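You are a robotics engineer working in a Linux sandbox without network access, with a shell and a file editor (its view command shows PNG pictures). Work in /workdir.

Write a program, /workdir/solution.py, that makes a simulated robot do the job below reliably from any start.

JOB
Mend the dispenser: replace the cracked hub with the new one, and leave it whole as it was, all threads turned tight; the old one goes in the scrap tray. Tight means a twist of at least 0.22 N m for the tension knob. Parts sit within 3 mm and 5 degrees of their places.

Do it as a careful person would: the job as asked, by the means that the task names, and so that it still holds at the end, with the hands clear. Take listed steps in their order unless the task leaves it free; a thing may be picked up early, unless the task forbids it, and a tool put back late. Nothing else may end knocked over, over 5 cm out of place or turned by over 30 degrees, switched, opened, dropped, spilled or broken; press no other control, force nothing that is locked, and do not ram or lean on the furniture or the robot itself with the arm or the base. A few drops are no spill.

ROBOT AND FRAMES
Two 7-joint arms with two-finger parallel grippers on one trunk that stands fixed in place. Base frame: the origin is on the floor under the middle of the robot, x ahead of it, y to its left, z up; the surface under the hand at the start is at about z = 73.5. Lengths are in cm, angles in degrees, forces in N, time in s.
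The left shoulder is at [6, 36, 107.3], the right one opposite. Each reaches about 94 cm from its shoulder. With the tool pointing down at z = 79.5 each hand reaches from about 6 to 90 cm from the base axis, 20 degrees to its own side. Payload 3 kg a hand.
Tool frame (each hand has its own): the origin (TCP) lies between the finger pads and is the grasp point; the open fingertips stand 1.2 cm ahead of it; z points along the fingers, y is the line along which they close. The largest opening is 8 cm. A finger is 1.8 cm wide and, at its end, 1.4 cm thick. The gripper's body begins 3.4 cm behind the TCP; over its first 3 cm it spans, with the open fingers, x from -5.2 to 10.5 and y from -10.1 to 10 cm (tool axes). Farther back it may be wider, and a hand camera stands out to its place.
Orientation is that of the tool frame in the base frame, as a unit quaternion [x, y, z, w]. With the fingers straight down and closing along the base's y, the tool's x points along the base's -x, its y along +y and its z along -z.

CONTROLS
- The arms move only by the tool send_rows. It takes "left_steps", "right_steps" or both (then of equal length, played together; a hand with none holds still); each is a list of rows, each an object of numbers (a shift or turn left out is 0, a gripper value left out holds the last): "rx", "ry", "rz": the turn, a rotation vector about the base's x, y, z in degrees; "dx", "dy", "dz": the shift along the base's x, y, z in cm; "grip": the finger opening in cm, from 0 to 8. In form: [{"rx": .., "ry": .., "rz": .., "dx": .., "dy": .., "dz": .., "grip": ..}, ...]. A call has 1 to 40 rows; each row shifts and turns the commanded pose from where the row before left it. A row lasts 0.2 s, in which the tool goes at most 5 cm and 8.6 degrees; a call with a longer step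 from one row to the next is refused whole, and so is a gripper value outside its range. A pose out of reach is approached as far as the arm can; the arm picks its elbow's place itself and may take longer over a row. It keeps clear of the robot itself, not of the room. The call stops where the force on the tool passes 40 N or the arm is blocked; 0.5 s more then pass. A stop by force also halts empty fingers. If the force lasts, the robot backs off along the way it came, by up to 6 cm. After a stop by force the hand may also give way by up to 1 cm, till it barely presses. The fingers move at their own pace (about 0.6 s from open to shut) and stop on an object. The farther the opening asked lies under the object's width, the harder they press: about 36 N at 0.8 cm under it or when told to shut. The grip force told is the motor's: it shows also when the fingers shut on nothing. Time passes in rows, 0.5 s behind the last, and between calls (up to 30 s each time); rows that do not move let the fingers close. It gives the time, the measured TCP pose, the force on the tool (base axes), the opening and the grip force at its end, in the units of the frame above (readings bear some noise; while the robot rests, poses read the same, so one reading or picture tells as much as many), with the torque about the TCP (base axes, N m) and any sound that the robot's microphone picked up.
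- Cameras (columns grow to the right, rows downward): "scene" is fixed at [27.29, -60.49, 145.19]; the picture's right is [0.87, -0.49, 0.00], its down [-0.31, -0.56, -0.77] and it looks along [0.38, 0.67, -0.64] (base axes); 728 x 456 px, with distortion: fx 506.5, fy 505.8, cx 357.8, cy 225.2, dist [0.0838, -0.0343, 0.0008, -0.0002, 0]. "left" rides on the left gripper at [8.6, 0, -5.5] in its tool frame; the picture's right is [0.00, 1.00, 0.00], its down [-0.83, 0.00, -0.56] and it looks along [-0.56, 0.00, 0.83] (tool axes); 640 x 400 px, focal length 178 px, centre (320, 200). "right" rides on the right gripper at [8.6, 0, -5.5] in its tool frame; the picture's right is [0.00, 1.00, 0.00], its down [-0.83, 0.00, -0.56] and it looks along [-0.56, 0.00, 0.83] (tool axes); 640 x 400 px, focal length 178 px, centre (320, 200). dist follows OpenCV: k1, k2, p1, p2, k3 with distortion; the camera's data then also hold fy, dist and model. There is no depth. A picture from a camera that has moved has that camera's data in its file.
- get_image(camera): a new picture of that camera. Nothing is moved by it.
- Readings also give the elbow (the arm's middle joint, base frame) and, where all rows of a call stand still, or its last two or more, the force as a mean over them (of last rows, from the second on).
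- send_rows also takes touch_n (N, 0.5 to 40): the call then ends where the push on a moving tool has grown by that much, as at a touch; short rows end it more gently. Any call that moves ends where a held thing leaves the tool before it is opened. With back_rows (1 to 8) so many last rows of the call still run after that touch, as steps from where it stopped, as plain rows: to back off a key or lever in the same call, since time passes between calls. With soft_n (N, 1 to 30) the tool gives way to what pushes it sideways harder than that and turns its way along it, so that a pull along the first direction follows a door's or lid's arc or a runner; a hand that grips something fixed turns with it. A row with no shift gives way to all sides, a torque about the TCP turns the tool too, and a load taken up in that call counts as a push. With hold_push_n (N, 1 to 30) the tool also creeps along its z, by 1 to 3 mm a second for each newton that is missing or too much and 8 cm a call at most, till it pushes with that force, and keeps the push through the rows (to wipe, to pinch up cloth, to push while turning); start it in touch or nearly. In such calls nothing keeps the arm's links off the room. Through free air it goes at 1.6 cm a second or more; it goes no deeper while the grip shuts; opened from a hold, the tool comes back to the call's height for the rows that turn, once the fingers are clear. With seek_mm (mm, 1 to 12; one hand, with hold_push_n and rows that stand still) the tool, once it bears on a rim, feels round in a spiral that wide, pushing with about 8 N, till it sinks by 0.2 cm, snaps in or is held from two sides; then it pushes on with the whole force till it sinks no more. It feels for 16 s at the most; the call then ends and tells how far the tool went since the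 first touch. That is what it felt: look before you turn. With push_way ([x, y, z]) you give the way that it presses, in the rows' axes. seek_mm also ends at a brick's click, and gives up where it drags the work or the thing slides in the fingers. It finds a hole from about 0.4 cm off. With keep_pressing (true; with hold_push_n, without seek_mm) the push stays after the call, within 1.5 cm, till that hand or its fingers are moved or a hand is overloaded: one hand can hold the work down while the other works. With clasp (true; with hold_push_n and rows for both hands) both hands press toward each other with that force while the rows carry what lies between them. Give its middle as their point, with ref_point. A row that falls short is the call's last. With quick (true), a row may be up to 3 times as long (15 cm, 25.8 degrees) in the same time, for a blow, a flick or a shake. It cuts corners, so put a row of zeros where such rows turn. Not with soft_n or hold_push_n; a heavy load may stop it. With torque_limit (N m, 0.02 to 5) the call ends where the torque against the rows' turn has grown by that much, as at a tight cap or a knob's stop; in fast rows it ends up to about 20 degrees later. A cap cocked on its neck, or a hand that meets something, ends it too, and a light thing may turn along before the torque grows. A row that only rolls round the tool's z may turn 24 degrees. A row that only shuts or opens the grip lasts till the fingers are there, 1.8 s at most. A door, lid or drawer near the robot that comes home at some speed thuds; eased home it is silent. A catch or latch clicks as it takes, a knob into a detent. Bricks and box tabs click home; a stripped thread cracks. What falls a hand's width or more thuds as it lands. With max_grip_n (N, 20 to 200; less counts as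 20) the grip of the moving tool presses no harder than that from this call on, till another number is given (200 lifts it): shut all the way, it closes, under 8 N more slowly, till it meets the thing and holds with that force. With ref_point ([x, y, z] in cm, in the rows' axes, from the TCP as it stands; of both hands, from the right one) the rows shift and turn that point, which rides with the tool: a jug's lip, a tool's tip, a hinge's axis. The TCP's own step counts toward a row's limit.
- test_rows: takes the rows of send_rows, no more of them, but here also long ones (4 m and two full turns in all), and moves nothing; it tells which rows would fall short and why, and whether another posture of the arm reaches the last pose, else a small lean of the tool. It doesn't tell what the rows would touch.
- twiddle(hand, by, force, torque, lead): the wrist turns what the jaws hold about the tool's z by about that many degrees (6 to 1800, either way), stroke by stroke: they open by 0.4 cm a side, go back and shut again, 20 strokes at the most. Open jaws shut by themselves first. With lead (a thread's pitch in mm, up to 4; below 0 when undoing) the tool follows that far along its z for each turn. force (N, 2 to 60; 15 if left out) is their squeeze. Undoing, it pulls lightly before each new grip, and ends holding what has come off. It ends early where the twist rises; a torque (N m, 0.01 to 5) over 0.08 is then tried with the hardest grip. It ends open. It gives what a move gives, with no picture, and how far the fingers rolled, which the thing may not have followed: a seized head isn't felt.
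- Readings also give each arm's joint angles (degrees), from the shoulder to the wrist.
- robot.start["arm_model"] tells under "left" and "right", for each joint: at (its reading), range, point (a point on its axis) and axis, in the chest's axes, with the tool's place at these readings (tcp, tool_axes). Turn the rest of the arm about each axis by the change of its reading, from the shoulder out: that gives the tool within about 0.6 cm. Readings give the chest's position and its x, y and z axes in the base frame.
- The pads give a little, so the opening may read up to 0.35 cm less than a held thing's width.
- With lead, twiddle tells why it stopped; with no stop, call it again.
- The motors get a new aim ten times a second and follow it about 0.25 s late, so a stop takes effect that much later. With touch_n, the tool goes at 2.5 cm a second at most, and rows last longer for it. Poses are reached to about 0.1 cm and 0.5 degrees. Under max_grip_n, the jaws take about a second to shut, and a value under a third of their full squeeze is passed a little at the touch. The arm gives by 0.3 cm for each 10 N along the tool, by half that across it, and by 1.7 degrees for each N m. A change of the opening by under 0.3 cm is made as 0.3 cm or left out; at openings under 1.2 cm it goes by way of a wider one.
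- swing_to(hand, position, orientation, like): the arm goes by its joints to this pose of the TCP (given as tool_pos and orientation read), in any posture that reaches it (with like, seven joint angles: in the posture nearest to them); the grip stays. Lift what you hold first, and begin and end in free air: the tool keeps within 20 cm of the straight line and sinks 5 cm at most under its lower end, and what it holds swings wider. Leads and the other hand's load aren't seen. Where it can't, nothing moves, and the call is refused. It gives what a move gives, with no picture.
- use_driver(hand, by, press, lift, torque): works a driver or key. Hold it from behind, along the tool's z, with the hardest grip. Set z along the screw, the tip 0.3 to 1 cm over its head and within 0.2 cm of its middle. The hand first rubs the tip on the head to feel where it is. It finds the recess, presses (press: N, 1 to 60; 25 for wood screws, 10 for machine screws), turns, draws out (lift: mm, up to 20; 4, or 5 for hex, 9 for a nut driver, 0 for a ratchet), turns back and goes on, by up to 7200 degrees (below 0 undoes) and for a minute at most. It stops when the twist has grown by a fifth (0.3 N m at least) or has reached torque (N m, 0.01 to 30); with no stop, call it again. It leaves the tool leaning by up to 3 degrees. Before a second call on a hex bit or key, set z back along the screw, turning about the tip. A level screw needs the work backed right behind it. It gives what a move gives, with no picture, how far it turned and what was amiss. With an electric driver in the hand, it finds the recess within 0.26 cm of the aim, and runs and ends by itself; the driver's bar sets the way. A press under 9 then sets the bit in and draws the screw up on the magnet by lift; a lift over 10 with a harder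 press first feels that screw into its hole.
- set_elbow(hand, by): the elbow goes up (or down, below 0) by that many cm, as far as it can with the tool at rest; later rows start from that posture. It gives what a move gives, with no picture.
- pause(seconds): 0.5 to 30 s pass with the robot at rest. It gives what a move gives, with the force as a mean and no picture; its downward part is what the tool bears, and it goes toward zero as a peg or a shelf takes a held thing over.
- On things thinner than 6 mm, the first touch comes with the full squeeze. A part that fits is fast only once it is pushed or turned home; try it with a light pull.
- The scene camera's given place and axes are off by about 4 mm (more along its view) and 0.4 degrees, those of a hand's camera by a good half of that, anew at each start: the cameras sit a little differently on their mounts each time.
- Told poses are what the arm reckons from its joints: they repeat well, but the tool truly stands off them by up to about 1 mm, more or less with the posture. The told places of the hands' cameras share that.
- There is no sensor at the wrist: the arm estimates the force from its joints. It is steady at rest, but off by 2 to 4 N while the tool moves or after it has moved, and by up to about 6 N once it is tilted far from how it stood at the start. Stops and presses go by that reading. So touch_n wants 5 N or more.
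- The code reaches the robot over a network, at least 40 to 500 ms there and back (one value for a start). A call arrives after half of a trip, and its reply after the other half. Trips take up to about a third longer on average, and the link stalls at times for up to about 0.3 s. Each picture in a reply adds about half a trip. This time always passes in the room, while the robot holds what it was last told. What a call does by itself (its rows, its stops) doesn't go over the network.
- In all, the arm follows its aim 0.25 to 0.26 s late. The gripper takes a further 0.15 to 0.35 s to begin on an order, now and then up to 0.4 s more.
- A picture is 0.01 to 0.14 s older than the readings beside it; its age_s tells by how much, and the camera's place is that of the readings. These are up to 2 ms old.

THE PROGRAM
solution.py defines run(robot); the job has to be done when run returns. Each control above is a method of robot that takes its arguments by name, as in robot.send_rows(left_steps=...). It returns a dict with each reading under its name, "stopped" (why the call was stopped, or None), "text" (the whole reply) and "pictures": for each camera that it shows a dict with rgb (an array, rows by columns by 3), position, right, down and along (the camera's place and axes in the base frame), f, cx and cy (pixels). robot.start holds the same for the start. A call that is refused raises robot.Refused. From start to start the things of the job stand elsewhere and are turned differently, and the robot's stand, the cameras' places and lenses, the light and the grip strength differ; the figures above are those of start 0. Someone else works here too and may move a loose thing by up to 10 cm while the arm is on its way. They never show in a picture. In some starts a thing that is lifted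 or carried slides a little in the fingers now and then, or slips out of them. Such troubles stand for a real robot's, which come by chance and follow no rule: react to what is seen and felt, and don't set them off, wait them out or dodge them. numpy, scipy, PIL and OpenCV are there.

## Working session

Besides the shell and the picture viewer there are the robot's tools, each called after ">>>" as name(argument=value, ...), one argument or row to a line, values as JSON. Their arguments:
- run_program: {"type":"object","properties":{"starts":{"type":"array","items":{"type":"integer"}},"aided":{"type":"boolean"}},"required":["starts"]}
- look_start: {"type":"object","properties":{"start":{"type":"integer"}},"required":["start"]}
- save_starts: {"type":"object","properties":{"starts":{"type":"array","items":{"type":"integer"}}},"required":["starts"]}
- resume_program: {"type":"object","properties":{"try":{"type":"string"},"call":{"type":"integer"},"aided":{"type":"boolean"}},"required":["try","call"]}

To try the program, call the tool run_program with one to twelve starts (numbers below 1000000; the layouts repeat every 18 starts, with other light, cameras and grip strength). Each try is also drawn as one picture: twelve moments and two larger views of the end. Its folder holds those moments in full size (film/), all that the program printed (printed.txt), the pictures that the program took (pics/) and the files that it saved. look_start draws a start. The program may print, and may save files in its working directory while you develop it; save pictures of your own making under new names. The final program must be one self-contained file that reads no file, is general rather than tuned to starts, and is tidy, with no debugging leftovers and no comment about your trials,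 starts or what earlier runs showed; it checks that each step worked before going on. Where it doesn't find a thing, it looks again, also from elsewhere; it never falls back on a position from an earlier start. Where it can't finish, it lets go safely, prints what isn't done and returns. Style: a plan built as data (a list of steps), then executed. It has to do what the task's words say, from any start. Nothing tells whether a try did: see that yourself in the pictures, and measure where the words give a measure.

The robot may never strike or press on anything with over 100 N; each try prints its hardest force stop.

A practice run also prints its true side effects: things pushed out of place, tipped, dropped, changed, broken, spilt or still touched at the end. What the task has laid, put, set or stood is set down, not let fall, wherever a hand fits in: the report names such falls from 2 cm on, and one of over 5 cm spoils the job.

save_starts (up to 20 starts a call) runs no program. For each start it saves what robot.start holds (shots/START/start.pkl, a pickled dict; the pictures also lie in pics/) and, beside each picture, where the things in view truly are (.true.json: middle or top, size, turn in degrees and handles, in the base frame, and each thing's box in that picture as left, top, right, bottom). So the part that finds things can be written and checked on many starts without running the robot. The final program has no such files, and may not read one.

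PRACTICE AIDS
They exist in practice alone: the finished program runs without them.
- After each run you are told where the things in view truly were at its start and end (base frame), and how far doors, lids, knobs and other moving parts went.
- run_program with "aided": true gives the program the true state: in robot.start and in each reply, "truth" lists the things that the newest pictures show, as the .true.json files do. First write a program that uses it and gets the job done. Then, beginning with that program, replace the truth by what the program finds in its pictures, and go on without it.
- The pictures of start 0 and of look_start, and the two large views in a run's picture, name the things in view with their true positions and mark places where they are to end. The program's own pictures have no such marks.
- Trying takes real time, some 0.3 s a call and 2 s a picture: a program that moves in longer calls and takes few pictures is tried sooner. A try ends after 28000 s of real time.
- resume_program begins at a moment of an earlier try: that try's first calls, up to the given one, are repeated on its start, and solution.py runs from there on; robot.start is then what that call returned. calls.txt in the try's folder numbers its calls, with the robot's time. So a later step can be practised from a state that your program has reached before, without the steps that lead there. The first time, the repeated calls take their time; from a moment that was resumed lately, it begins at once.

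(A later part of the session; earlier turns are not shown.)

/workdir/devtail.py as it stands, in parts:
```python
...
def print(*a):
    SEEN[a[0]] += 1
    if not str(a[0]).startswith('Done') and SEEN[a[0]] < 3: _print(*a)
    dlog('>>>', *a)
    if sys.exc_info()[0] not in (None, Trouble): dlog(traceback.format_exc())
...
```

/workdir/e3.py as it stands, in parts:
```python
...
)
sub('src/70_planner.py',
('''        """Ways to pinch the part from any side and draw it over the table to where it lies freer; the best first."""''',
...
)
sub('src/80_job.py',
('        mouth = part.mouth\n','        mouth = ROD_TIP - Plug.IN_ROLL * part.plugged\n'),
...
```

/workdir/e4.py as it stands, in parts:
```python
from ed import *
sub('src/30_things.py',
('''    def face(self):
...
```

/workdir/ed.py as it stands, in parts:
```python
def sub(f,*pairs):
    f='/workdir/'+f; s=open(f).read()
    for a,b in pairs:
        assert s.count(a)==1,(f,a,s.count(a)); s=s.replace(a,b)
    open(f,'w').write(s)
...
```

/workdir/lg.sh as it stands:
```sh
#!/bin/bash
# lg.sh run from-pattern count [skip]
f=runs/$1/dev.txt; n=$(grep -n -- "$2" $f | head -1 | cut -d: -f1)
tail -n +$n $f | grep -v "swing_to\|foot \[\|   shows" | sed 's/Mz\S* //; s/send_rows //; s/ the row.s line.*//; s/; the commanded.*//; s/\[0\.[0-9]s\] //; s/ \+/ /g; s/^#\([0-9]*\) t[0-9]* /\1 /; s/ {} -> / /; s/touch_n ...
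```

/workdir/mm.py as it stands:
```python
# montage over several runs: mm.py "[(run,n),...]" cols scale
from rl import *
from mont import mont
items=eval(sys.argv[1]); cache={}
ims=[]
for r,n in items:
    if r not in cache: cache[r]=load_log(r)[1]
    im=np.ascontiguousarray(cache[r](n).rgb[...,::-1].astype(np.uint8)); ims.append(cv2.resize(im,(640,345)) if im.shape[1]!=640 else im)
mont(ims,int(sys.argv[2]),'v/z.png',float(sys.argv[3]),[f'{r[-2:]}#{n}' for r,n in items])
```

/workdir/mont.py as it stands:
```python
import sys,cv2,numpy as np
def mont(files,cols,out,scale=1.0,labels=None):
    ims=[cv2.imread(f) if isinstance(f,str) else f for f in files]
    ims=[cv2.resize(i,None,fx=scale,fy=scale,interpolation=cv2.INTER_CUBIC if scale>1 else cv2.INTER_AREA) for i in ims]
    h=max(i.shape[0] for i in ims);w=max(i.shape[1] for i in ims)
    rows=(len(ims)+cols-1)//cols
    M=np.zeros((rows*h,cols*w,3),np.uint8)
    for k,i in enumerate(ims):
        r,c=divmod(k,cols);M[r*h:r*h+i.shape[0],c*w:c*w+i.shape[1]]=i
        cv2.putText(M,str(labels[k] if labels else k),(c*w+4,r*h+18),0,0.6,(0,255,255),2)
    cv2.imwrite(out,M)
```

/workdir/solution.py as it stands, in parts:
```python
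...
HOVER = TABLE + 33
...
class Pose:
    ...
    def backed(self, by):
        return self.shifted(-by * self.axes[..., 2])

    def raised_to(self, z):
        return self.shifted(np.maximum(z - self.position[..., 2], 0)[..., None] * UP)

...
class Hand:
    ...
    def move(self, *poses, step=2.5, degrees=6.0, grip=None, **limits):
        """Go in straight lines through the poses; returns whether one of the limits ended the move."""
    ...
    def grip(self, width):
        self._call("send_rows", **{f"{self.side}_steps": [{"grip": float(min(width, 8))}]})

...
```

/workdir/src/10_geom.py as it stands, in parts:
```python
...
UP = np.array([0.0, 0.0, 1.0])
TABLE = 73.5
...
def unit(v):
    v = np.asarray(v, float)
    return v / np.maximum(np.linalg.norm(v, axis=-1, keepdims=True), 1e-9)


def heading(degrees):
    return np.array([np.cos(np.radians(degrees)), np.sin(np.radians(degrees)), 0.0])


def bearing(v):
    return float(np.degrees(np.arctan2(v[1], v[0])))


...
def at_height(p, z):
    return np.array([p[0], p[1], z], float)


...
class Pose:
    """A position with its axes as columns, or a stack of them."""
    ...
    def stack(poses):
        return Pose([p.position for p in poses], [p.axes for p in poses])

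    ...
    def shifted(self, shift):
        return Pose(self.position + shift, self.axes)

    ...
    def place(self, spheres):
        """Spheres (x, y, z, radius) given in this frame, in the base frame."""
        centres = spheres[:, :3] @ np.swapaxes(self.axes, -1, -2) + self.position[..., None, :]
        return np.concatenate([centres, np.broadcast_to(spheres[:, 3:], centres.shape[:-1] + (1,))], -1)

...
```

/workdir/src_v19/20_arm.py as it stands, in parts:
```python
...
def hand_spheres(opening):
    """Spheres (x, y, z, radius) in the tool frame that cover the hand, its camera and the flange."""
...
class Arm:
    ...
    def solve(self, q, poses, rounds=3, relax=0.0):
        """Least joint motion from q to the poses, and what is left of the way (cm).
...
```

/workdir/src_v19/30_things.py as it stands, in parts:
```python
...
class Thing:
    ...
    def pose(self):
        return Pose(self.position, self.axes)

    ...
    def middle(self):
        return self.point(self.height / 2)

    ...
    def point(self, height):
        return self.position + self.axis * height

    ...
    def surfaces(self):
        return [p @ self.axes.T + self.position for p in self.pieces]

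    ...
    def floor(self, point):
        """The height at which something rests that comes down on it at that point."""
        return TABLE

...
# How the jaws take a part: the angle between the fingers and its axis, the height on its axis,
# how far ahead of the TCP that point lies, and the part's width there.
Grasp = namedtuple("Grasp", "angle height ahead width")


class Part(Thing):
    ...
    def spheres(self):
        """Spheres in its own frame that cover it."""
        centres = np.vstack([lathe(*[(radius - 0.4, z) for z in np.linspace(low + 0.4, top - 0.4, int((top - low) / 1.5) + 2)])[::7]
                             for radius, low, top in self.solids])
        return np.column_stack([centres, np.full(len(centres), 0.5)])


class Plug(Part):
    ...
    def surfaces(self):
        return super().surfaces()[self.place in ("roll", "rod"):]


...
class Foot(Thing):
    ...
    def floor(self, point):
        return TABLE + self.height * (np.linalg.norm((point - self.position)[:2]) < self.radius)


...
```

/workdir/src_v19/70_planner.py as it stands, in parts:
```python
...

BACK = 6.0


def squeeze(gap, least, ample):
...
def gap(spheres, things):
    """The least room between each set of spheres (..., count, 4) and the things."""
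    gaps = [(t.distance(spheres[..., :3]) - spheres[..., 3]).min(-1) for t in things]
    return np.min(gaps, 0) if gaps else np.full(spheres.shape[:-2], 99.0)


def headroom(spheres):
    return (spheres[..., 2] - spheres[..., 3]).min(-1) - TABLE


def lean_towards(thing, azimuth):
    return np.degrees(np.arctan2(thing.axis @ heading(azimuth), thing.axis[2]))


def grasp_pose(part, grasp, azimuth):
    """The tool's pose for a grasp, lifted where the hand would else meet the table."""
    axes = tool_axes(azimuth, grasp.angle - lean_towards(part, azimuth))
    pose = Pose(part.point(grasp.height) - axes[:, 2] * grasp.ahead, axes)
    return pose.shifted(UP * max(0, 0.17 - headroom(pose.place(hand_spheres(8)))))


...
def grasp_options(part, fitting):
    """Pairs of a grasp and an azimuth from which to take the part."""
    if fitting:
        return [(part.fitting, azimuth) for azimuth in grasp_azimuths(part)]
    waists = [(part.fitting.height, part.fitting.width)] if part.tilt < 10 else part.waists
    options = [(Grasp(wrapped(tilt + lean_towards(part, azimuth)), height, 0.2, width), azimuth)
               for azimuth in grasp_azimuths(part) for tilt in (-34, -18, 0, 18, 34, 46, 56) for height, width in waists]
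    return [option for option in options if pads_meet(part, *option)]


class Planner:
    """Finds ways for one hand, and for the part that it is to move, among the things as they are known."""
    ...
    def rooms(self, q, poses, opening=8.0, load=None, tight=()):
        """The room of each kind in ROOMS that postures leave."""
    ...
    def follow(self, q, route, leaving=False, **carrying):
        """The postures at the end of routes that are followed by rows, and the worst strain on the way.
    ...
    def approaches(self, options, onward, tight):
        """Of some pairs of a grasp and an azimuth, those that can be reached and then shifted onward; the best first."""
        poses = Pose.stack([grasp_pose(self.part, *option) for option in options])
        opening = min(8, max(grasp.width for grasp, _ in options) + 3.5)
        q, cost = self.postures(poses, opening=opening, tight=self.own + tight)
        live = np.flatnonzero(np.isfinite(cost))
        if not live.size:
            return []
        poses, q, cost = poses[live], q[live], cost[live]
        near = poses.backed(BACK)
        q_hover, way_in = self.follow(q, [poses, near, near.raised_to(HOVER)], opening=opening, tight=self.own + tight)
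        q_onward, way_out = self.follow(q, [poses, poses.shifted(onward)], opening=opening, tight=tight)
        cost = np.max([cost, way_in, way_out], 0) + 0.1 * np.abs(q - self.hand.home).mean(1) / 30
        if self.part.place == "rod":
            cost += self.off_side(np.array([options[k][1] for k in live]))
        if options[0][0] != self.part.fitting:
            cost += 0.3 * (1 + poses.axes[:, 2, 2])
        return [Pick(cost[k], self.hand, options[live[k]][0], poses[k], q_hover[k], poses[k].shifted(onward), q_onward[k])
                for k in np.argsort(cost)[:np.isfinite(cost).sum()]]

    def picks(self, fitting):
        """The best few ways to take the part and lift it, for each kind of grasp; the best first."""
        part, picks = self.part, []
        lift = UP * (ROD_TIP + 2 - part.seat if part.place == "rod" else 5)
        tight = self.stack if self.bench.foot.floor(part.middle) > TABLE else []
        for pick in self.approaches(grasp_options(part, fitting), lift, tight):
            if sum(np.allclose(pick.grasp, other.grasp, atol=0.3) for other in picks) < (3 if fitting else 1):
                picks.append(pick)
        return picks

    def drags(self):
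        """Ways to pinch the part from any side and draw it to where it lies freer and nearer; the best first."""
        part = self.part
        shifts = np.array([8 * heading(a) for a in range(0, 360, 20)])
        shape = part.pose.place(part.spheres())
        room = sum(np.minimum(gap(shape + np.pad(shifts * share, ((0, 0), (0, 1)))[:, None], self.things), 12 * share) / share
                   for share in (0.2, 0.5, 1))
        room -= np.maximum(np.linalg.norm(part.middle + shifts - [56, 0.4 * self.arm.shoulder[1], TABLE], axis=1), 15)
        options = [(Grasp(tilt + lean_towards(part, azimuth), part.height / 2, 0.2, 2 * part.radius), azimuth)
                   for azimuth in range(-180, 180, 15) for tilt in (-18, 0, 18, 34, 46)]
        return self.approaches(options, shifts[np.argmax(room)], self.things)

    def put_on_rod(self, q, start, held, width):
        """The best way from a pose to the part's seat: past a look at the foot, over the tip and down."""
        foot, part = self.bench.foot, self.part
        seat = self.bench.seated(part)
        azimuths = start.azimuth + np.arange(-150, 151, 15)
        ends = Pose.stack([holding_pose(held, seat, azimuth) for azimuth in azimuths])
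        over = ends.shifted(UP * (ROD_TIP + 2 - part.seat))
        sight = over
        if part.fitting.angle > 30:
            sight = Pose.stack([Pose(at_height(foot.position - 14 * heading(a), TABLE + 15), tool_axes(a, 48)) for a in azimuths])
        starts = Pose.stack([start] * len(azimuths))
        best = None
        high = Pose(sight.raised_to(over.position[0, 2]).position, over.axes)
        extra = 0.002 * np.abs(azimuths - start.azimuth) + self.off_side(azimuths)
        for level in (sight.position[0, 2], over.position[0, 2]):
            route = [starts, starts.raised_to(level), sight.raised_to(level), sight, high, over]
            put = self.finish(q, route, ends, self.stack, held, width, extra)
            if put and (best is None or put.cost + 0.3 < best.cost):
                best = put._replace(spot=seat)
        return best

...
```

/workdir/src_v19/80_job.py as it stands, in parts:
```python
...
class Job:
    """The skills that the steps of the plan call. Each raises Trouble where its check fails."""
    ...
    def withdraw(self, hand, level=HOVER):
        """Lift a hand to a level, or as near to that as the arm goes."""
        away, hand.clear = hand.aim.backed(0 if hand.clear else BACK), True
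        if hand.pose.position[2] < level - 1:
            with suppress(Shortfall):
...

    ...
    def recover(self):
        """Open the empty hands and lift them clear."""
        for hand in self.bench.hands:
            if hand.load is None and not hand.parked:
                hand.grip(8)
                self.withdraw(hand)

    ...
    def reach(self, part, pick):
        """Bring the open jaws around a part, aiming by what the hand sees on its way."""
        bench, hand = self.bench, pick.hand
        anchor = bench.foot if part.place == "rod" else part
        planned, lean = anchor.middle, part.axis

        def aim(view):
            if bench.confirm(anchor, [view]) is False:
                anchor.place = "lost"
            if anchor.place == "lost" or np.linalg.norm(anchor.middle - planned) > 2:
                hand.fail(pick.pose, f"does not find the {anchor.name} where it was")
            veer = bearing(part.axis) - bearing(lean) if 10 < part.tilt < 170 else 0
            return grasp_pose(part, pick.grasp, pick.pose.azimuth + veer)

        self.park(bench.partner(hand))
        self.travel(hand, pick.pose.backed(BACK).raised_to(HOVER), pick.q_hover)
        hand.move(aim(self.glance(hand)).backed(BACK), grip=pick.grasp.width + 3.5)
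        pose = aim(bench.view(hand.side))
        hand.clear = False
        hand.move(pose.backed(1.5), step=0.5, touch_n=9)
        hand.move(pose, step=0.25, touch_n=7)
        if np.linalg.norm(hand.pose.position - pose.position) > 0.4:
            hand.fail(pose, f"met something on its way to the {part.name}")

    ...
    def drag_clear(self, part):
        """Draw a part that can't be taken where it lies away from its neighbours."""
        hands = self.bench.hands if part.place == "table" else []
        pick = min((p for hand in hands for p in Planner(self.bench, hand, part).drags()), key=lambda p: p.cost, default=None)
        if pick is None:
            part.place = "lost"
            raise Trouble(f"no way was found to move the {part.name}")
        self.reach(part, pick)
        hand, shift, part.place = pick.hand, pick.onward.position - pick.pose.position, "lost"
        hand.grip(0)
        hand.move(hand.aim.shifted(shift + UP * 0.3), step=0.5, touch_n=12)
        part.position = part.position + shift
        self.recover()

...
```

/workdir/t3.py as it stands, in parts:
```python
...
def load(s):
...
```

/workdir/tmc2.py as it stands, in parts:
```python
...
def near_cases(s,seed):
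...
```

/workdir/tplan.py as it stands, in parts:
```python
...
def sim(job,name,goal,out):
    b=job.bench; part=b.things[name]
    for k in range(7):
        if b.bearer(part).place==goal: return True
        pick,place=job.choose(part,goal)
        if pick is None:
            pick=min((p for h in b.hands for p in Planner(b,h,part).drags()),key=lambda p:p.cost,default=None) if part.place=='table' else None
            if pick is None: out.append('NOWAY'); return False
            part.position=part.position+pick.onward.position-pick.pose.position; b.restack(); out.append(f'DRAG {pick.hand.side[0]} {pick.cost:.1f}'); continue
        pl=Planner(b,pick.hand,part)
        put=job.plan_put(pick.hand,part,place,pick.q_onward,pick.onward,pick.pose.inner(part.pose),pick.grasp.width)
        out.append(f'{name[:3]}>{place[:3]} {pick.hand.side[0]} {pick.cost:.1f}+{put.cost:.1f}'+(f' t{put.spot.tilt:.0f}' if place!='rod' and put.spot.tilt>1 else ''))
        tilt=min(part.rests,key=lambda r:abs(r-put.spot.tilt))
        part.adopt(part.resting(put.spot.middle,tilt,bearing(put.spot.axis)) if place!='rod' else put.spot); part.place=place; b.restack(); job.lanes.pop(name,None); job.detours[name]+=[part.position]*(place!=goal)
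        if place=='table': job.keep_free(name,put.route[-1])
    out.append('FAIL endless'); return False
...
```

```bash
cd /workdir; pkill -f tmc2.py; python3 - <<'E'
from ed import sub
sub('src/30_things.py',
('''# how far ahead of the TCP that point lies, and the part's width there.
Grasp = namedtuple("Grasp", "angle height ahead width")
''','''# how far ahead of the TCP that point lies, and the part's width there.
# Shut jaws that are to push it have a width of 0, and stand aside of that point by a shift.
Grasp = namedtuple("Grasp", "angle height ahead width aside", defaults=[(0, 0, 0)])
'''))
sub('src/70_planner.py',
('''    pose = Pose(part.point(grasp.height) - axes[:, 2] * grasp.ahead, axes)
    return pose.shifted(UP * max(0, 0.17 - headroom(pose.place(hand_spheres(8)))))
''','''    pose = Pose(part.point(grasp.height) + grasp.aside - axes[:, 2] * grasp.ahead, axes)
    return pose.shifted(UP * max(0, 0.17 - headroom(pose.place(hand_spheres(8)))))


def opening_for(grasp):
    return min(8, grasp.width + 3.5) if grasp.width else 0
'''),
("opening = min(8, max(grasp.width for grasp, _ in options) + 3.5)","opening = max(opening_for(grasp) for grasp, _ in options)"),
("np.allclose(pick.grasp, other.grasp, atol=0.3)","np.allclose(pick.grasp[:4], other.grasp[:4], atol=0.3)"))
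s=open('src/70_planner.py').read()
a=s.index('    def drags(self):'); b=s.index('    def put_on_rod(')
s=s[:a]+'''    def outlets(self):
        """Level shifts that take the part to where it lies freer and nearer, with their costs; the best first."""
        part = self.part
        shifts = np.array([8 * heading(a) for a in range(0, 360, 20)])
        shape = part.pose.place(part.spheres())
        shares = np.array([[0.2], [0.5], [1]])
        gaps = gap(shape + np.pad(shifts * shares[..., None], ((0, 0), (0, 0), (0, 1)))[:, :, None], self.things)
        cost = np.maximum(np.linalg.norm(part.middle + shifts - [56, 0.4 * self.arm.shoulder[1], TABLE], axis=1), 15)
        cost -= np.minimum(gaps / shares, 12).sum(0)
        free = gaps.min(0) > min(gap(shape, self.things), 0) - 0.8
        return [(shifts[k], 0.1 * cost[k]) for k in np.argsort(cost) if free[k]]

    def drag(self):
        """The best way to pinch the part from any side and draw it clear, or else to push it with shut jaws, or None."""
        part = self.part
        stances = [(tilt + lean_towards(part, a), a) for a in range(-180, 180, 15) for tilt in (-18, 0, 18, 34, 46)]
        for push, (shift, cost) in product((False, True), self.outlets()):
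            grasps, onward = [Grasp(0, part.height / 2, 0.2, 2 * part.radius)], shift
            if push:
                way = unit(shift)
                behind = way * (((np.vstack(part.pieces) @ part.axes.T + part.position - part.middle) @ way).min() - 2)
                levels = {TABLE, self.bench.foot.floor(part.middle + behind + 1.5 * way), self.bench.foot.floor(part.middle)}
                grasps = [Grasp(0, part.height / 2, 0, 0, tuple(at_height(behind, z + 1.4 - part.middle[2]))) for z in levels]
            options = [(grasp._replace(angle=angle), azimuth) for grasp in grasps for angle, azimuth in stances]
            for pick in self.approaches(options, onward, self.things)[:1]:
                return pick._replace(cost=pick.cost + cost + push)
        return None

'''+s[b:]
open('src/70_planner.py','w').write(s)
sub('src/80_job.py',
("grip=pick.grasp.width + 3.5)","grip=opening_for(pick.grasp))"),
('''        pick = min((p for hand in hands for p in Planner(self.bench, hand, part).drags()), key=lambda p: p.cost, default=None)
''','''        pick = min(filter(None, (Planner(self.bench, hand, part).drag() for hand in hands)), key=lambda p: p.cost, default=None)
'''))
sub('tplan.py',("pick=min((p for h in b.hands for p in Planner(b,h,part).drags()),key","pick=min(filter(None,(Planner(b,h,part).drag() for h in b.hands)),key"),
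("out.append(f'DRAG {pick.hand.side[0]}","out.append(f'{\"DRAG\" if pick.grasp.width else \"PUSH\"} {pick.hand.side[0]}"))
E
export OMP_NUM_THREADS=1 OPENBLAS_NUM_THREADS=1
(python3 tmc2.py "[0,1,2,4,5]" 1 > /tmp/a1.txt 2>&1 &) ; timeout 570 python3 tmc2.py "range(9,15)" 1 > /tmp/b1.txt 2>&1; cat /tmp/a1.txt /tmp/b1.txt | cut -c1-4 | sort | uniq -c; grep -h -E "FAIL|PUSH|Error" /tmp/a1.txt /tmp/b1.txt | cut -c1-150 | head -40
```

```text
     16 FAIL
     72 OK  
FAIL 0 c0 grip t90 at [77.  4.] az 108 near foot 0.3 NOWAY 2s
FAIL 0 c3 roll t90 at [79. 14.] az 119 near leaflet 0.5 NOWAY 1s
FAIL 0 c5 cracked hub t125 at [76. 18.] az 109 near foot 1.1 NOWAY 1s
FAIL 0 c6 grip t90 at [79. 16.] az 86 near leaflet 1.0 NOWAY 1s
OK   1 c0 grip t90 at [76. 18.] az -70 near foot 0.5 PUSH l 2.3 | PUSH l 2.4 | gri>tab l 0.9+5.4 t90 | gri>tab l 0.6+0.5 | gri>rod l 0.0+0.0 15s
OK   1 c4 plug t58 at [76. 16.] az -51 near foot 1.2 PUSH l 1.9 | plu>tab l 0.6+1.1 t22 | plu>rod l 0.2+0.0 4s
FAIL 1 c6 grip t90 at [84. 18.] az 170 near leaflet 0.3 NOWAY 1s
FAIL 2 c1 knob t47 at [72.  5.] az 8 near foot 0.3 NOWAY 2s
FAIL 2 c4 plug t58 at [75.  9.] az -68 near leaflet 0.3 NOWAY 1s
FAIL 2 c7 new hub t180 at [73.  9.] az -88 near foot 1.0 NOWAY 2s
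FAIL 5 c0 grip t90 at [93. 32.] az 170 near leaflet 0.8 NOWAY 2s
FAIL 5 c6 grip t90 at [104.  33.] az -29 near leaflet 0.6 NOWAY 2s
OK   9 c2 new hub t125 at [80. 20.] az -3 near foot 0.7 PUSH l 2.2 | DRAG l -0.4 | new>tab l 0.3+5.6 t125 | new>tab l 0.3+1.3 t26 | new>rod l 0.2+0.0 
FAIL 11 c1 knob t47 at [78.  9.] az -80 near foot 0.9 NOWAY 2s
FAIL 11 c3 roll t90 at [81. 10.] az 146 near foot 1.0 PUSH l 3.5 | PUSH r 3.0 | NOWAY 5s
OK   13 c2 new hub t125 at [77. -2.] az 65 near foot 0.6 PUSH r 1.9 | new>tab r 0.9+7.4 t125 | new>tab l 0.4+4.2 t55 | new>rod r 0.1+0.0 20s
OK   13 c5 cracked hub t125 at [75. -3.] az 174 near foot 0.9 PUSH r 2.0 | DRAG l -0.1 | cra>tab l 0.2+4.1 t42 | cra>tra r 0.1+0.0 8s
FAIL 14 c1 knob t47 at [81. 29.] az -75 near foot 0.3 NOWAY 1s
FAIL 14 c4 plug t58 at [84. 30.] az -134 near leaflet 0.1 NOWAY 1s
FAIL 14 c5 cracked hub t125 at [82. 32.] az 59 near foot 0.3 NOWAY 1s
FAIL 14 c7 new hub t180 at [80. 26.] az -180 near foot 0.8 NOWAY 1s
```

```bash
cd /workdir; export OMP_NUM_THREADS=1 OPENBLAS_NUM_THREADS=1; cat > t32.py <<'E'
from tmc2 import *
def why(b,part):
    best=[]
    for hand in b.hands:
        P=Planner(b,hand,part)
        st=[(t,a) for a in range(-180,180,15) for t in(-34,-18,0,18,34,46,56)]
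        for shift,cost in P.outlets():
            way=unit(shift); behind=way*(((np.vstack(part.pieces)@part.axes.T+part.position-part.middle)@way).min()-2)
            for z in {TABLE,b.foot.floor(part.middle+behind+1.5*way)}:
                g=Grasp(0,part.height/2,0,0,tuple(at_height(behind,z+1.4-part.middle[2])))
                poses=Pose.stack([grasp_pose(part,g._replace(angle=t+lean_towards(part,a)),a) for t,a in st])
                q,miss=P.arm.solve(np.tile(hand.home,(len(st),1)),poses,26,0.3)
                R=P.rooms(q,poses,opening=0,tight=P.own+P.things)
                sh=(np.minimum(R-P.least[:,None],0)/np.array([3,3,1,1,1,1,1])[:,None]).sum(0)-miss
                i=np.argmax(sh); best.append((round(sh[i],1),hand.side[0],round(bearing(shift)),st[i],R[[0,1,3,5],i].round(1).tolist()))
    best.sort(key=lambda x:-x[0]); return best[:2]
for s,cs in eval(sys.argv[1]):
    for job,b,i,name,goal,kind in near_cases(s,1):
        if i in cs: print(s,i,name,'rel foot',(b.things[name].middle-b.foot.position)[:2].round(0),why(b,b.things[name]),flush=True)
E
(python3 t32.py "[(0,(0,3,5,6)),(1,(6,)),(2,(1,4,7))]" > /tmp/a2.txt 2>&1 &); python3 t32.py "[(5,(0,)),(11,(1,)),(14,(1,4,5,7))]" > /tmp/b2.txt 2>&1; sleep 20; cat /tmp/a2.txt /tmp/b2.txt | sed 's/np.float64//g' | cut -c1-190; python3 - <<'E'
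from t31 import *
out=[]; print(sim(job,'grip','rod',out),out)
E
```

```text
0 0 grip rel foot [ 8. -7.] [((-0.0), 'l', 80, (46, 15), [34.3, 71.3, 4.9, 0.2]), ((-0.0), 'l', 60, (-18, 165), [38.4, 78.4, 2.5, 0.2])]
0 3 roll rel foot [10.  3.] [((-0.1), 'l', -80, (-34, 135), [37.7, 95.9, 3.1, -0.1]), ((-0.5), 'l', -100, (56, -30), [28.3, 83.4, 6.0, -0.5])]
0 5 cracked hub rel foot [8. 7.] [((-0.0), 'l', -60, (-18, 105), [47.5, 93.7, 4.3, 0.2]), ((-0.0), 'l', -80, (56, -60), [45.6, 94.0, 5.4, 0.2])]
0 6 grip rel foot [11.  5.] [((-0.0), 'l', -100, (-34, 150), [32.4, 92.1, 3.4, 0.1]), ((-0.0), 'l', -80, (-18, 165), [44.7, 91.5, 3.6, 0.2])]
1 6 grip rel foot [17. -2.] [((-0.0), 'l', 120, (-18, -165), [16.9, 36.3, 1.6, 0.1]), ((-0.0), 'l', -100, (56, -45), [34.0, 72.7, 1.5, 0.2])]
2 1 knob rel foot [ 8. -1.] [((-0.0), 'l', 80, (-18, -105), [14.2, 65.5, 1.0, 0.1]), ((-0.0), 'l', 60, (56, 60), [29.9, 62.2, 3.8, 0.1])]
2 4 plug rel foot [11.  3.] [((-0.0), 'l', -100, (56, -45), [42.8, 89.8, 6.9, 0.2]), ((-0.0), 'l', -80, (-18, 165), [46.7, 96.6, 2.2, 0.0])]
2 7 new hub rel foot [9. 3.] [((-0.0), 'l', 100, (-34, -105), [5.7, 51.3, 2.5, 0.2]), ((-0.0), 'l', 80, (-34, -105), [6.0, 60.4, 2.7, 0.2])]
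5 0 grip rel foot [13. -1.] [((-2.0), 'l', 40, (56, 60), [10.9, 32.2, 4.1, -1.5]), ((-2.0), 'l', 20, (56, 60), [19.7, 45.9, 5.2, -2.0])]
11 1 knob rel foot [ 9. -1.] [((-0.0), 'l', 60, (-34, -105), [6.2, 33.4, 4.3, 0.2]), ((-0.0), 'l', -80, (-34, 90), [36.6, 73.9, 2.1, 0.2])]
14 1 knob rel foot [ 8. -2.] [((-0.0), 'l', 60, (46, 60), [39.9, 80.1, 5.9, 0.2]), ((-0.4), 'l', 80, (46, 60), [37.3, 75.2, 5.8, -0.4])]
14 4 plug rel foot [12.  0.] [((-1.0), 'l', -100, (56, -45), [35.1, 74.1, 3.4, -1.0]), ((-1.5), 'l', 80, (-34, -165), [35.4, 84.8, 1.0, -1.5])]
14 5 cracked hub rel foot [10.  1.] [((-0.0), 'l', -80, (-34, 120), [39.5, 79.9, 1.2, 0.2]), ((-0.0), 'l', -100, (56, -45), [38.5, 80.4, 5.3, 0.2])]
14 7 new hub rel foot [ 8. -4.] [((-0.0), 'l', 80, (56, 45), [39.0, 80.8, 7.3, 0.2]), ((-0.0), 'l', 60, (34, 45), [43.4, 85.5, 5.6, 0.2])]
True [83.9 23.8 75.2] 45.064710699584346 90.00000036741355 leaflet [97.4  8.8 73.5] 2.0
True ['PUSH l 3.5', 'gri>tab l 2.4+5.5 t90', 'gri>tab l 0.2+0.8', 'gri>rod l 0.1+0.0']
```

```bash
cd /workdir; export OMP_NUM_THREADS=1 OPENBLAS_NUM_THREADS=1; python3 - <<'E'
from ed import sub
sub('src/70_planner.py',
("BACK = 6.0\n","BACK = 6.0\nTILTS = (-34, -18, 0, 18, 34, 46, 56)\n"),
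("for tilt in (-34, -18, 0, 18, 34, 46, 56) for height","for tilt in TILTS for height"))
s=open('src/70_planner.py').read()
a=s.index('    def outlets(self):'); b=s.index('    def put_on_rod(')
s=s[:a]+'''    def outlets(self):
        """Level directions in which the part comes to lie freer and nearer, with their costs; the best first."""
        part = self.part
        ways, lengths = np.array([heading(a) for a in range(0, 360, 20)]), np.array([[1.6], [4], [8]])
        shape = part.pose.place(part.spheres())
        gaps = gap(shape + lengths[..., None, None] * np.pad(ways, ((0, 0), (0, 1)))[:, None], self.things)
        far = np.linalg.norm(part.middle + 8 * ways - [56, 0.4 * self.arm.shoulder[1], TABLE], axis=1)
        cost = 0.1 * np.maximum(far, 15) - 0.8 * np.minimum(gaps / lengths, 1.5).sum(0)
        free = gaps.min(0) > min(gap(shape, self.things), 0) - 0.8
        return [(ways[k], cost[k]) for k in np.argsort(cost) if free[k]]

    def pushes(self, way):
        """Where shut jaws stand to push the part that way: just behind it, and low over the table or the foot."""
        part, foot = self.part, self.bench.foot
        behind = way * (((np.vstack(part.surfaces()) - part.middle) @ way).min() - 2)
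        floors = {TABLE, foot.floor(part.middle + behind + 1.5 * way)}
        return [Grasp(0, part.height / 2, 0, 0, at_height(behind, floor + 1.4 - part.middle[2])) for floor in floors]

    def drag(self):
        """The best way to pinch the part from any side and draw it clear, or else to push it clear, or None."""
        part = self.part
        pinch = Grasp(0, part.height / 2, 0.2, 2 * part.radius)
        for (rank, length), (way, cost) in product(enumerate((8, 8, 4.5)), self.outlets()):
            options = [(grasp._replace(angle=tilt + lean_towards(part, azimuth)), azimuth)
                       for grasp in (self.pushes(way) if rank else [pinch]) for azimuth in range(-180, 180, 15) for tilt in TILTS]
            for pick in self.approaches(options, way * length, self.things)[:1]:
                return pick._replace(cost=pick.cost + cost + rank)
        return None

'''+s[b:]
open('src/70_planner.py','w').write(s)
E
(python3 tmc2.py "[0,1,2,4,5]" 1 > /tmp/a1.txt 2>&1 &) ; timeout 570 python3 tmc2.py "range(9,15)" 1 > /tmp/b1.txt 2>&1; cat /tmp/a1.txt /tmp/b1.txt | cut -c1-4 | sort | uniq -c; grep -h -E "FAIL|Error" /tmp/a1.txt /tmp/b1.txt | cut -c1-170 | head -40
```

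```text
     13 FAIL
     70 OK  
FAIL 0 c0 grip t90 at [77.  4.] az 108 near foot 0.3 PUSH l 4.8 | NOWAY 8s
FAIL 0 c3 roll t90 at [79. 14.] az 119 near leaflet 0.5 NOWAY 3s
FAIL 0 c5 cracked hub t125 at [76. 18.] az 109 near foot 1.1 PUSH l 4.0 | NOWAY 6s
FAIL 0 c6 grip t90 at [79. 16.] az 86 near leaflet 1.0 NOWAY 4s
FAIL 1 c6 grip t90 at [84. 18.] az 170 near leaflet 0.3 NOWAY 5s
FAIL 2 c1 knob t47 at [72.  5.] az 8 near foot 0.3 NOWAY 5s
FAIL 2 c4 plug t58 at [75.  9.] az -68 near leaflet 0.3 NOWAY 3s
FAIL 2 c7 new hub t180 at [73.  9.] az -88 near foot 1.0 NOWAY 5s
FAIL 5 c0 grip t90 at [93. 32.] az 170 near leaflet 0.8 NOWAY 4s
FAIL 5 c6 grip t90 at [104.  33.] az -29 near leaflet 0.6 NOWAY 3s
FAIL 11 c1 knob t47 at [78.  9.] az -80 near foot 0.9 PUSH l 4.0 | DRAG r 0.4 | DRAG r -0.4 | DRAG r -0.4 | DRAG r -0.4 | kno>tab r 1.1+0.6 | kno>rod l 0.1+0.1 | FAIL end
FAIL 11 c3 roll t90 at [81. 10.] az 146 near foot 1.0 PUSH l 2.5 | PUSH r 4.4 | PUSH l 2.5 | PUSH r 4.4 | PUSH l 2.5 | PUSH r 4.4 | PUSH l 2.5 | FAIL endless 30s
FAIL 14 c1 knob t47 at [81. 29.] az -75 near foot 0.3 NOWAY 2s
```

```bash
cd /workdir; pkill -f tmc2.py; python3 - <<'E'
from ed import sub
sub('src/70_planner.py',
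('''    def drag(self):
''','''    def can_leave(self, pick):
        end = Pose.stack([pick.onward])
        away = end.backed(BACK)
        return np.isfinite(self.follow(pick.q_onward, [end, away, away.raised_to(HOVER)], tight=self.things)[1][0])

    def drag(self):
'''),
('''            for pick in self.approaches(options, way * length, self.things)[:1]:
                return pick._replace(cost=pick.cost + cost + rank)
''','''            for pick in self.approaches(options, way * length, self.things)[:5]:
                if rank or self.can_leave(pick):
                    return pick._replace(cost=pick.cost + cost + rank)
'''))
sub('src/80_job.py',
('''        """Open the empty hands and lift them clear."""
        for hand in self.bench.hands:
            if hand.load is None and not hand.parked:
''','''        """Open the empty hands and lift them clear; jaws that are shut on nothing go up first."""
        for hand in self.bench.hands:
            if hand.load is None and not hand.parked:
                if hand.width < 0.4:
                    self.withdraw(hand)
'''),
('''        """Draw a part that can't be taken where it lies away from its neighbours."""''',
 '''        """Draw or push a part that can't be taken where it lies away from its neighbours."""'''),
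('''        hand.grip(0)
        hand.move(hand.aim.shifted(shift + UP * 0.3), step=0.5, touch_n=12)
        part.position = part.position + shift
''','''        start = hand.aim
        hand.grip(0)
        hand.move(start.shifted(shift + UP * 0.3), step=0.5, touch_n=12)
        part.position = part.position + shift
        if not pick.grasp.width:
            hand.move(start, step=1)
'''))
E
cat > inject2.py <<'E'


_choose, _approaches, _pushed = Job.choose, Planner.approaches, set()
def choose(self, part, goal):
    if part.place == "table" and goal == "rod" and part.name in ("new hub", "grip", "knob") and part.name not in _pushed:
        _pushed.add(part.name); print("practice push of the", part.name)
        return None, None
    return _choose(self, part, goal)
def approaches(self, options, onward, tight):
    return [] if onward[2] == 0 and options[0][0].width else _approaches(self, options, onward, tight)
Job.choose, Planner.approaches = choose, approaches
E
./build.sh dev; cat inject2.py >> solution.py; python3 - <<'E'
from t31 import *
out=[]; print(sim(job,'grip','rod',out),out)
E
```

```text
2098 solution.py
True [83.9 23.8 75.2] 45.064710699584346 90.00000036741355 leaflet [97.4  8.8 73.5] 2.0
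True ['PUSH l 3.5', 'gri>tab l 2.4+5.5 t90', 'gri>tab l 0.2+0.8', 'gri>rod l 0.1+0.0']
```

>>> run_program(
  starts=[2003,2002,2005],
  aided=true,
)

```text
start 2003: the program ran to its end; ended at 937 s after 315 calls; force stops 0; side effects: none; picture: runs/031_start2003/film.png
truly, at the start (base frame, cm): dispenser foot middle [80.2, 32.2, 83.3], turned -134.0 degrees; hub middle [79.5, 13.2, 75.0], turned 175.0 degrees; green film roll middle [80.2, 32.2, 80.0], turned -134.0 degrees; black roll plug middle [80.2, 32.2, 83.3], turned -134.0 degrees; dispenser grip middle [80.2, 32.2, 88.5], turned -134.0 degrees; tension knob middle [80.2, 32.2, 93.6], turned -134.0 degrees; cracked hub middle [80.2, 32.2, 76.7], turned -134.0 degrees; scrap top [85.7, -7.2, 73.9], turned 62.0 degrees; scrap tray middle [85.7, -7.2, 75.2], turned 62.0 degrees
truly, at the end (base frame, cm): dispenser foot middle [80.2, 32.1, 83.3], turned -128.0 degrees; hub middle [80.2, 32.1, 76.7], turned 173.0 degrees; green film roll middle [80.2, 32.2, 80.0], turned -123.0 degrees; black roll plug middle [80.2, 32.2, 83.3], turned -77.0 degrees; dispenser grip middle [80.2, 32.1, 88.5], turned -54.0 degrees; tension knob middle [80.2, 32.1, 93.6], turned -111.0 degrees; cracked hub middle [85.4, -7.5, 75.4], turned -163.0 degrees; scrap top [85.7, -7.2, 73.9], turned 62.0 degrees
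While trying to put the cracked hub in the scrap tray: the cracked hub did not stay where it was put.
practice push of the new hub
practice push of the grip

start 2002: the program ran to its end; ended at 993 s after 355 calls; force stops 0; side effects: none; picture: runs/031_start2002/film.png
truly, at the start (base frame, cm): dispenser foot middle [55.7, 17.2, 83.3], turned -76.0 degrees; hub middle [72.7, 7.3, 75.0], turned -127.0 degrees; green film roll middle [55.7, 17.2, 80.0], turned -76.0 degrees; black roll plug middle [55.7, 17.2, 83.3], turned -76.0 degrees; dispenser grip middle [55.7, 17.2, 88.5], turned -76.0 degrees; tension knob middle [55.7, 17.2, 93.6], turned -76.0 degrees; cracked hub middle [55.7, 17.2, 76.7], turned -76.0 degrees; scrap top [58.8, -5.5, 73.9], turned 167.0 degrees; scrap tray middle [58.8, -5.5, 75.2], turned 167.0 degrees
truly, at the end (base frame, cm): dispenser foot middle [55.6, 17.2, 83.3], turned -75.0 degrees; hub middle [55.6, 17.2, 76.7], turned -123.0 degrees; green film roll middle [55.6, 17.1, 80.0], turned -12.0 degrees; black roll plug middle [55.6, 17.1, 83.3], turned 23.0 degrees; dispenser grip middle [55.7, 17.2, 88.5], turned 88.0 degrees; tension knob middle [55.6, 17.2, 93.6], turned 178.0 degrees; cracked hub middle [59.4, -4.9, 75.4], turned -102.0 degrees; scrap top [58.8, -5.5, 73.9], turned 167.0 degrees
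practice push of the new hub
While trying to fit the new hub: the left arm does not find the new hub where it was.
The new hub has been moved.
While trying to fit the new hub: things are no longer where the move was planned for.
practice push of the grip
While trying to fit the grip: the grip has slipped out of the jaws.

start 2005: the program ran to its end; ended at 853 s after 290 calls; force stops 1, the hardest at 40 N; side effects: none; picture: runs/031_start2005/film.png
truly, at the start (base frame, cm): dispenser foot middle [64.2, 13.0, 83.3], turned -104.0 degrees; hub middle [79.3, 23.0, 75.0], turned 151.0 degrees; green film roll middle [64.2, 13.0, 80.0], turned -104.0 degrees; black roll plug middle [64.2, 13.0, 83.3], turned -104.0 degrees; dispenser grip middle [64.2, 13.0, 88.5], turned -104.0 degrees; tension knob middle [64.2, 13.0, 93.6], turned -104.0 degrees; cracked hub middle [64.2, 13.0, 76.7], turned -104.0 degrees; scrap top [66.0, -11.0, 73.9], turned -90.0 degrees; scrap tray middle [66.0, -11.0, 75.2], turned -90.0 degrees
truly, at the end (base frame, cm): dispenser foot middle [64.2, 12.9, 83.3], turned -107.0 degrees; hub middle [64.2, 12.9, 76.7], turned 106.0 degrees; green film roll middle [64.2, 12.9, 80.0], turned -131.0 degrees; black roll plug middle [64.2, 12.8, 83.3], turned -90.0 degrees; dispenser grip middle [64.2, 13.0, 88.5], turned -17.0 degrees; tension knob middle [64.2, 12.9, 93.6], turned -36.0 degrees; cracked hub middle [66.7, -11.2, 75.4], turned -116.0 degrees; scrap top [66.0, -11.0, 73.9], turned -90.0 degrees
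practice push of the new hub
While trying to fit the new hub: the left arm was stopped in row 8 (left hand): the force on the tool passed its limit at 40 N (the readings are from after the stop); the commanded pose is now the measured one.
practice push of the grip
```

```bash
cd /workdir; ./lg.sh 031_start2005 "practice push of the new" 22 | cut -c1-230; echo; ./lg.sh 031_start2002 "practice push of the new" 16 | cut -c1-200
```

```text
>>> practice push of the new hub
103 l 13 [67.06, -7.51, 106.47] F[0.8, -1.4, 0.6] w5.42 
 confirm #106 True m[1. 1.04] new hub [79.26 23.11 75. ] tilt 0.0 err [-0.04 0.11 -0. ] ttilt 0
107 l 11 [82.19, 23.26, 79.89] F[1.2, -1.4, 0.8] w0.0 
 confirm #108 True m[0.93 0.89] new hub [79.19 23.11 75. ] tilt 0.0 err [-0.11 0.11 -0. ] ttilt 0
109 l 10 {'t': 9} -> [82.83, 20.7, 76.14] F[2.1, -2.3, 0.1] w0.0 
110 l 6 {'t': 7} -> [83.01, 20.06, 75.08] F[0.7, -1.3, 3.2] w0.0 
111 l 1 [83.02, 20.02, 75.08] F[1.2, -1.2, 3.2] w0.0 
112 l 17 {'t': 12} -> [76.87, 25.11, 75.35] F[1.6, -1.7, 0.6] w0.0 
113 l 8 [82.59, 20.31, 75.08] F[0.8, -1.5, 0.5] w0.0 stops so far: 1, the hardest at 40 N / stopped in row 8 (left hand): the force on the tool passed
>>> While trying to fit the new hub: the left arm was stopped in row 8 (left hand): the force on the tool passed its limit at 40 N (the readings are f
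114 l 16 [81.77, 23.54, 106.38] F[1.2, -1.4, -0.9] w0.0 stops so far: 1, the hardest at 40 N
115 l 1 [81.76, 23.52, 106.47] F[1.1, -1.6, -0.2] w8.0 stops so far: 1, the hardest at 40 N
 search [2.9s] #118 True table plug:roll new hub [79.58 23.83 75. ] tilt 0.0 err [ 0.08 0.03 -0. ] ttilt 0
120 l 8 [79.57, 23.93, 87.59] F[1.7, -0.1, -0.3] w8.0 stops so far: 1, the hardest at 40 N
122 l 11 [79.55, 23.89, 106.55] F[0.8, 0.3, -1.1] w8.0 stops so far: 1, the hardest at 40 N
124 l 8 [79.59, 23.75, 87.48] F[0.1, 1.2, -0.8] w8.0 stops so far: 1, the hardest at 40 N
 search [1.1s] #125 True table plug:roll new hub [79.47 23.83 75. ] tilt 0.0 err [-0.03 0.03 0. ] ttilt 0
 inspect [1.3s] done
 choose new hub->rod left cost 0.63 az -90 angle 67
126 l 11 [79.53, 23.84, 106.49] F[0.3, -0.3, -0.3] w8.0 stops so far: 1, the hardest at 40 N
 confirm #129 True m[1. 1.09] new hub [79.52 23.78 75. ] tilt 0.0 err [ 0.02 -0.02 0. ] ttilt 0

>>> practice push of the new hub
103 l 13 [61.39, -2.86, 106.41] F[-0.4, 0.3, 1.5] w5.48 
 confirm #106 True m[1. 1.05] new hub [72.69 7.41 75. ] tilt 0.0 err [-0.01 0.11 -0. ] ttilt 0
107 l 11 [71.72, -0.38, 79.94] F[2.0, -1.1, -1.7] w0.0 
 confirm #108 True m[1. 2.] new hub [72.04 11.67 75. ] tilt 0.0 err [ 0.14 -0.43 -0. ] ttilt 0
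>>> While trying to fit the new hub: the left arm does not find the new hub where it was.
109 l 14 [71.74, -0.34, 106.57] F[0.9, -1.1, -1.6] w0.0 
110 l 1 [71.74, -0.35, 106.55] F[0.7, -1.1, -1.9] w7.99 
 choose new hub->rod left cost 0.64 az -75 angle 67
 confirm #113 False m[-0.11 2.16] new hub [72.04 11.67 75. ] tilt 0.0 err [ 0.84 -5.13 -0. ] ttilt 0
 search [1.7s] #113 True table plug:roll new hub [71.31 16.96 75. ] tilt 0.0 err [ 0.11 0.16 -0. ] ttilt 0
>>> The new hub has been moved.
>>> While trying to fit the new hub: things are no longer where the move was planned for.
114 l 1 [70.47, 17.37, 106.55] F[-1.8, -1.3, -1.0] w7.99 
116 l 8 [71.21, 17.0, 87.52] F[0.4, 1.2, 1.5] w7.99 
118 l 11 [71.23, 17.02, 106.53] F[0.2, 0.6, 0.2] w7.99 
```

```bash
cd /workdir; python3 - <<'E'
import pickle,numpy as np
from scipy.spatial.transform import Rotation as R
L=pickle.load(open('runs/031_start2005/log.pkl','rb'))
for i in (111,112,113):
    n,kw,r=L[i]; print(i,r['time_s'],r['left_tool_pos'],R.from_quat(r['left_orientation']).as_matrix().T.round(2).tolist(),r['left_joint angles'],r['left_grasp_force'])
    print([l[:160] for l in r['text'].splitlines() if not l.startswith(('left','right','chest','time'))][:4])
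for run in ('031_start2003','031_start2002','031_start2005'):
    D=open(f'runs/{run}/dev.txt').read().splitlines()
    for k,l in enumerate(D):
        if "{'t': 12}" in l:
            c=[x for x in D[:k] if 'confirm' in x][-1]; s=[x for x in D[k:] if 'search' in x][0]
            print(run[-4:],c[c.index('] ')+2:c.index('tilt')],'tcp',D[k-1].split('[')[1][:20],'->',l.split('->')[1][:45],'|',s[s.index('plug:'):s.index('err')])
E
python3 mm.py "[('031_start2005',n) for n in (108,117)]" 2 1.0
```

```text
111 377.6 [83.02, 20.02, 75.08] [[0.21, -0.81, 0.55], [-0.97, -0.26, -0.0], [0.14, -0.53, -0.83]] [9.9, 66.7, -4.2, 64.4, 51.0, 46.6, 78.0] 32.9
[]
112 381.7 [76.87, 25.11, 75.35] [[0.21, -0.8, 0.55], [-0.97, -0.26, -0.0], [0.14, -0.54, -0.83]] [7.1, 54.2, -3.5, 86.6, 57.2, 41.9, 65.3] 32.9
[]
113 384.1 [82.59, 20.31, 75.08] [[0.22, -0.8, 0.55], [-0.97, -0.26, 0.0], [0.14, -0.54, -0.83]] [10.2, 65.7, -4.9, 66.2, 52.2, 46.5, 77.4] 32.9
['stops so far: 1, the hardest at 40 N', 'stopped in row 8 (left hand): the force on the tool passed its limit at 40 N (the readings are from after the stop); the commanded pose is now the measured one']
```

View /workdir/v/z.png

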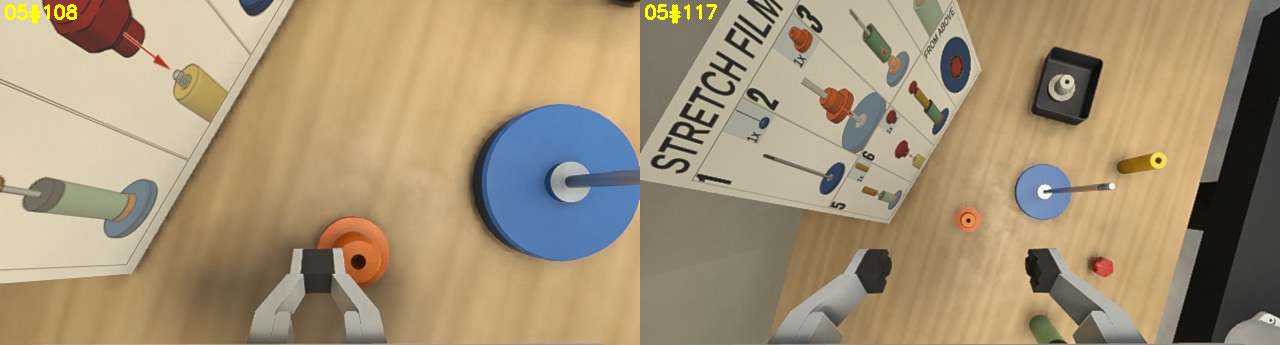

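```bash
cd /workdir; python3 - <<'E'
from ed import sub
sub('src/70_planner.py',
('''    def can_leave(self, pick):
        end = Pose.stack([pick.onward])
        away = end.backed(BACK)
        return np.isfinite(self.follow(pick.q_onward, [end, away, away.raised_to(HOVER)], tight=self.things)[1][0])

''',''),
('''            for pick in self.approaches(options, way * length, self.things)[:5]:
                if rank or self.can_leave(pick):
                    return pick._replace(cost=pick.cost + cost + rank)
''','''            for pick in self.approaches(options, way * length, self.things)[:1]:
                return pick._replace(cost=pick.cost + cost + rank)
'''))
sub('src/80_job.py',
('''        start = hand.aim
        hand.grip(0)
        hand.move(start.shifted(shift + UP * 0.3), step=0.5, touch_n=12)
        part.position = part.position + shift
        if not pick.grasp.width:
            hand.move(start, step=1)
''','''        hand.grip(0)
        hand.move(hand.aim.shifted(shift + UP * 0.3), step=0.5, touch_n=12)
        hand.move(hand.aim.shifted(-0.6 * unit(shift)))
        part.position, hand.clear = part.position + shift, True
'''))
E
./build.sh dev; cat inject2.py >> solution.py; cat lg.sh | head -12; cat inject.py
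```

```text
2090 solution.py
#!/bin/bash
# lg.sh run from-pattern count [skip]
f=runs/$1/dev.txt; n=$(grep -n -- "$2" $f | head -1 | cut -d: -f1)
tail -n +$n $f | grep -v "swing_to\|foot \[\|   shows" | sed 's/Mz\S* //; s/send_rows //; s/ the row.s line.*//; s/; the commanded.*//; s/\[0\.[0-9]s\] //; s/ \+/ /g; s/^#\([0-9]*\) t[0-9]* /\1 /; s/ {} -> / /; s/touch_n/t/' | cut -c1-150 | tail -n +${4:-1} | head -$3

# ======== DEV: practice drops, to test the recovery
_lift = Job.lift
def lift(job, hand):
    _lift(job, hand); b = job.bench; part = hand.load
    if not hasattr(job, 'rng'):
        job.rng = np.random.default_rng(int(abs(hand.robot.start['left_tool_pos'][0]) * 1000) + SEED)
        job.todo = list(job.rng.choice(WHICH, COUNT, replace=False))
    if part.name in job.todo and part.position[2] < TABLE + 8:
        job.todo.remove(part.name); rng = job.rng; b.restack()
        az = hand.aim.azimuth; tilt = angle_between(hand.aim.axes[:, 2], -UP); P = Planner(b, hand, part)
        for k in range(30):
            turn_by = rng.uniform(*SWING.get(part.name, (20, 60))) * (1 - k / 30)
            pose = Pose(hand.aim.position + UP * (rng.uniform(0, 2.5) + 2.5 * (part.name == 'new hub')), tool_axes(az, tilt + turn_by * (1 if tilt < 35 else -1)))
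            route = [Pose.stack([p]) for p in (hand.aim, pose, pose.raised_to(HOVER))]
            if P.follow(hand.q, route, load=P.load_shape(hand.grasp))[1][0] < 3:
                hand.move(pose); break
        print(f'(practice drop of the {part.name}, turned {turn_by:.0f})')
        hand.grip(8); hand._call('pause', seconds=1.5); hand.load, part.place = None, 'lost'
        raise Trouble('dropped')
Job.lift = lift
SEED, COUNT, WHICH = 0, 2, ['new hub', 'roll', 'grip', 'knob']
SWING = {'new hub': (85, 110), 'roll': (15, 70), 'knob': (20, 80)}
```

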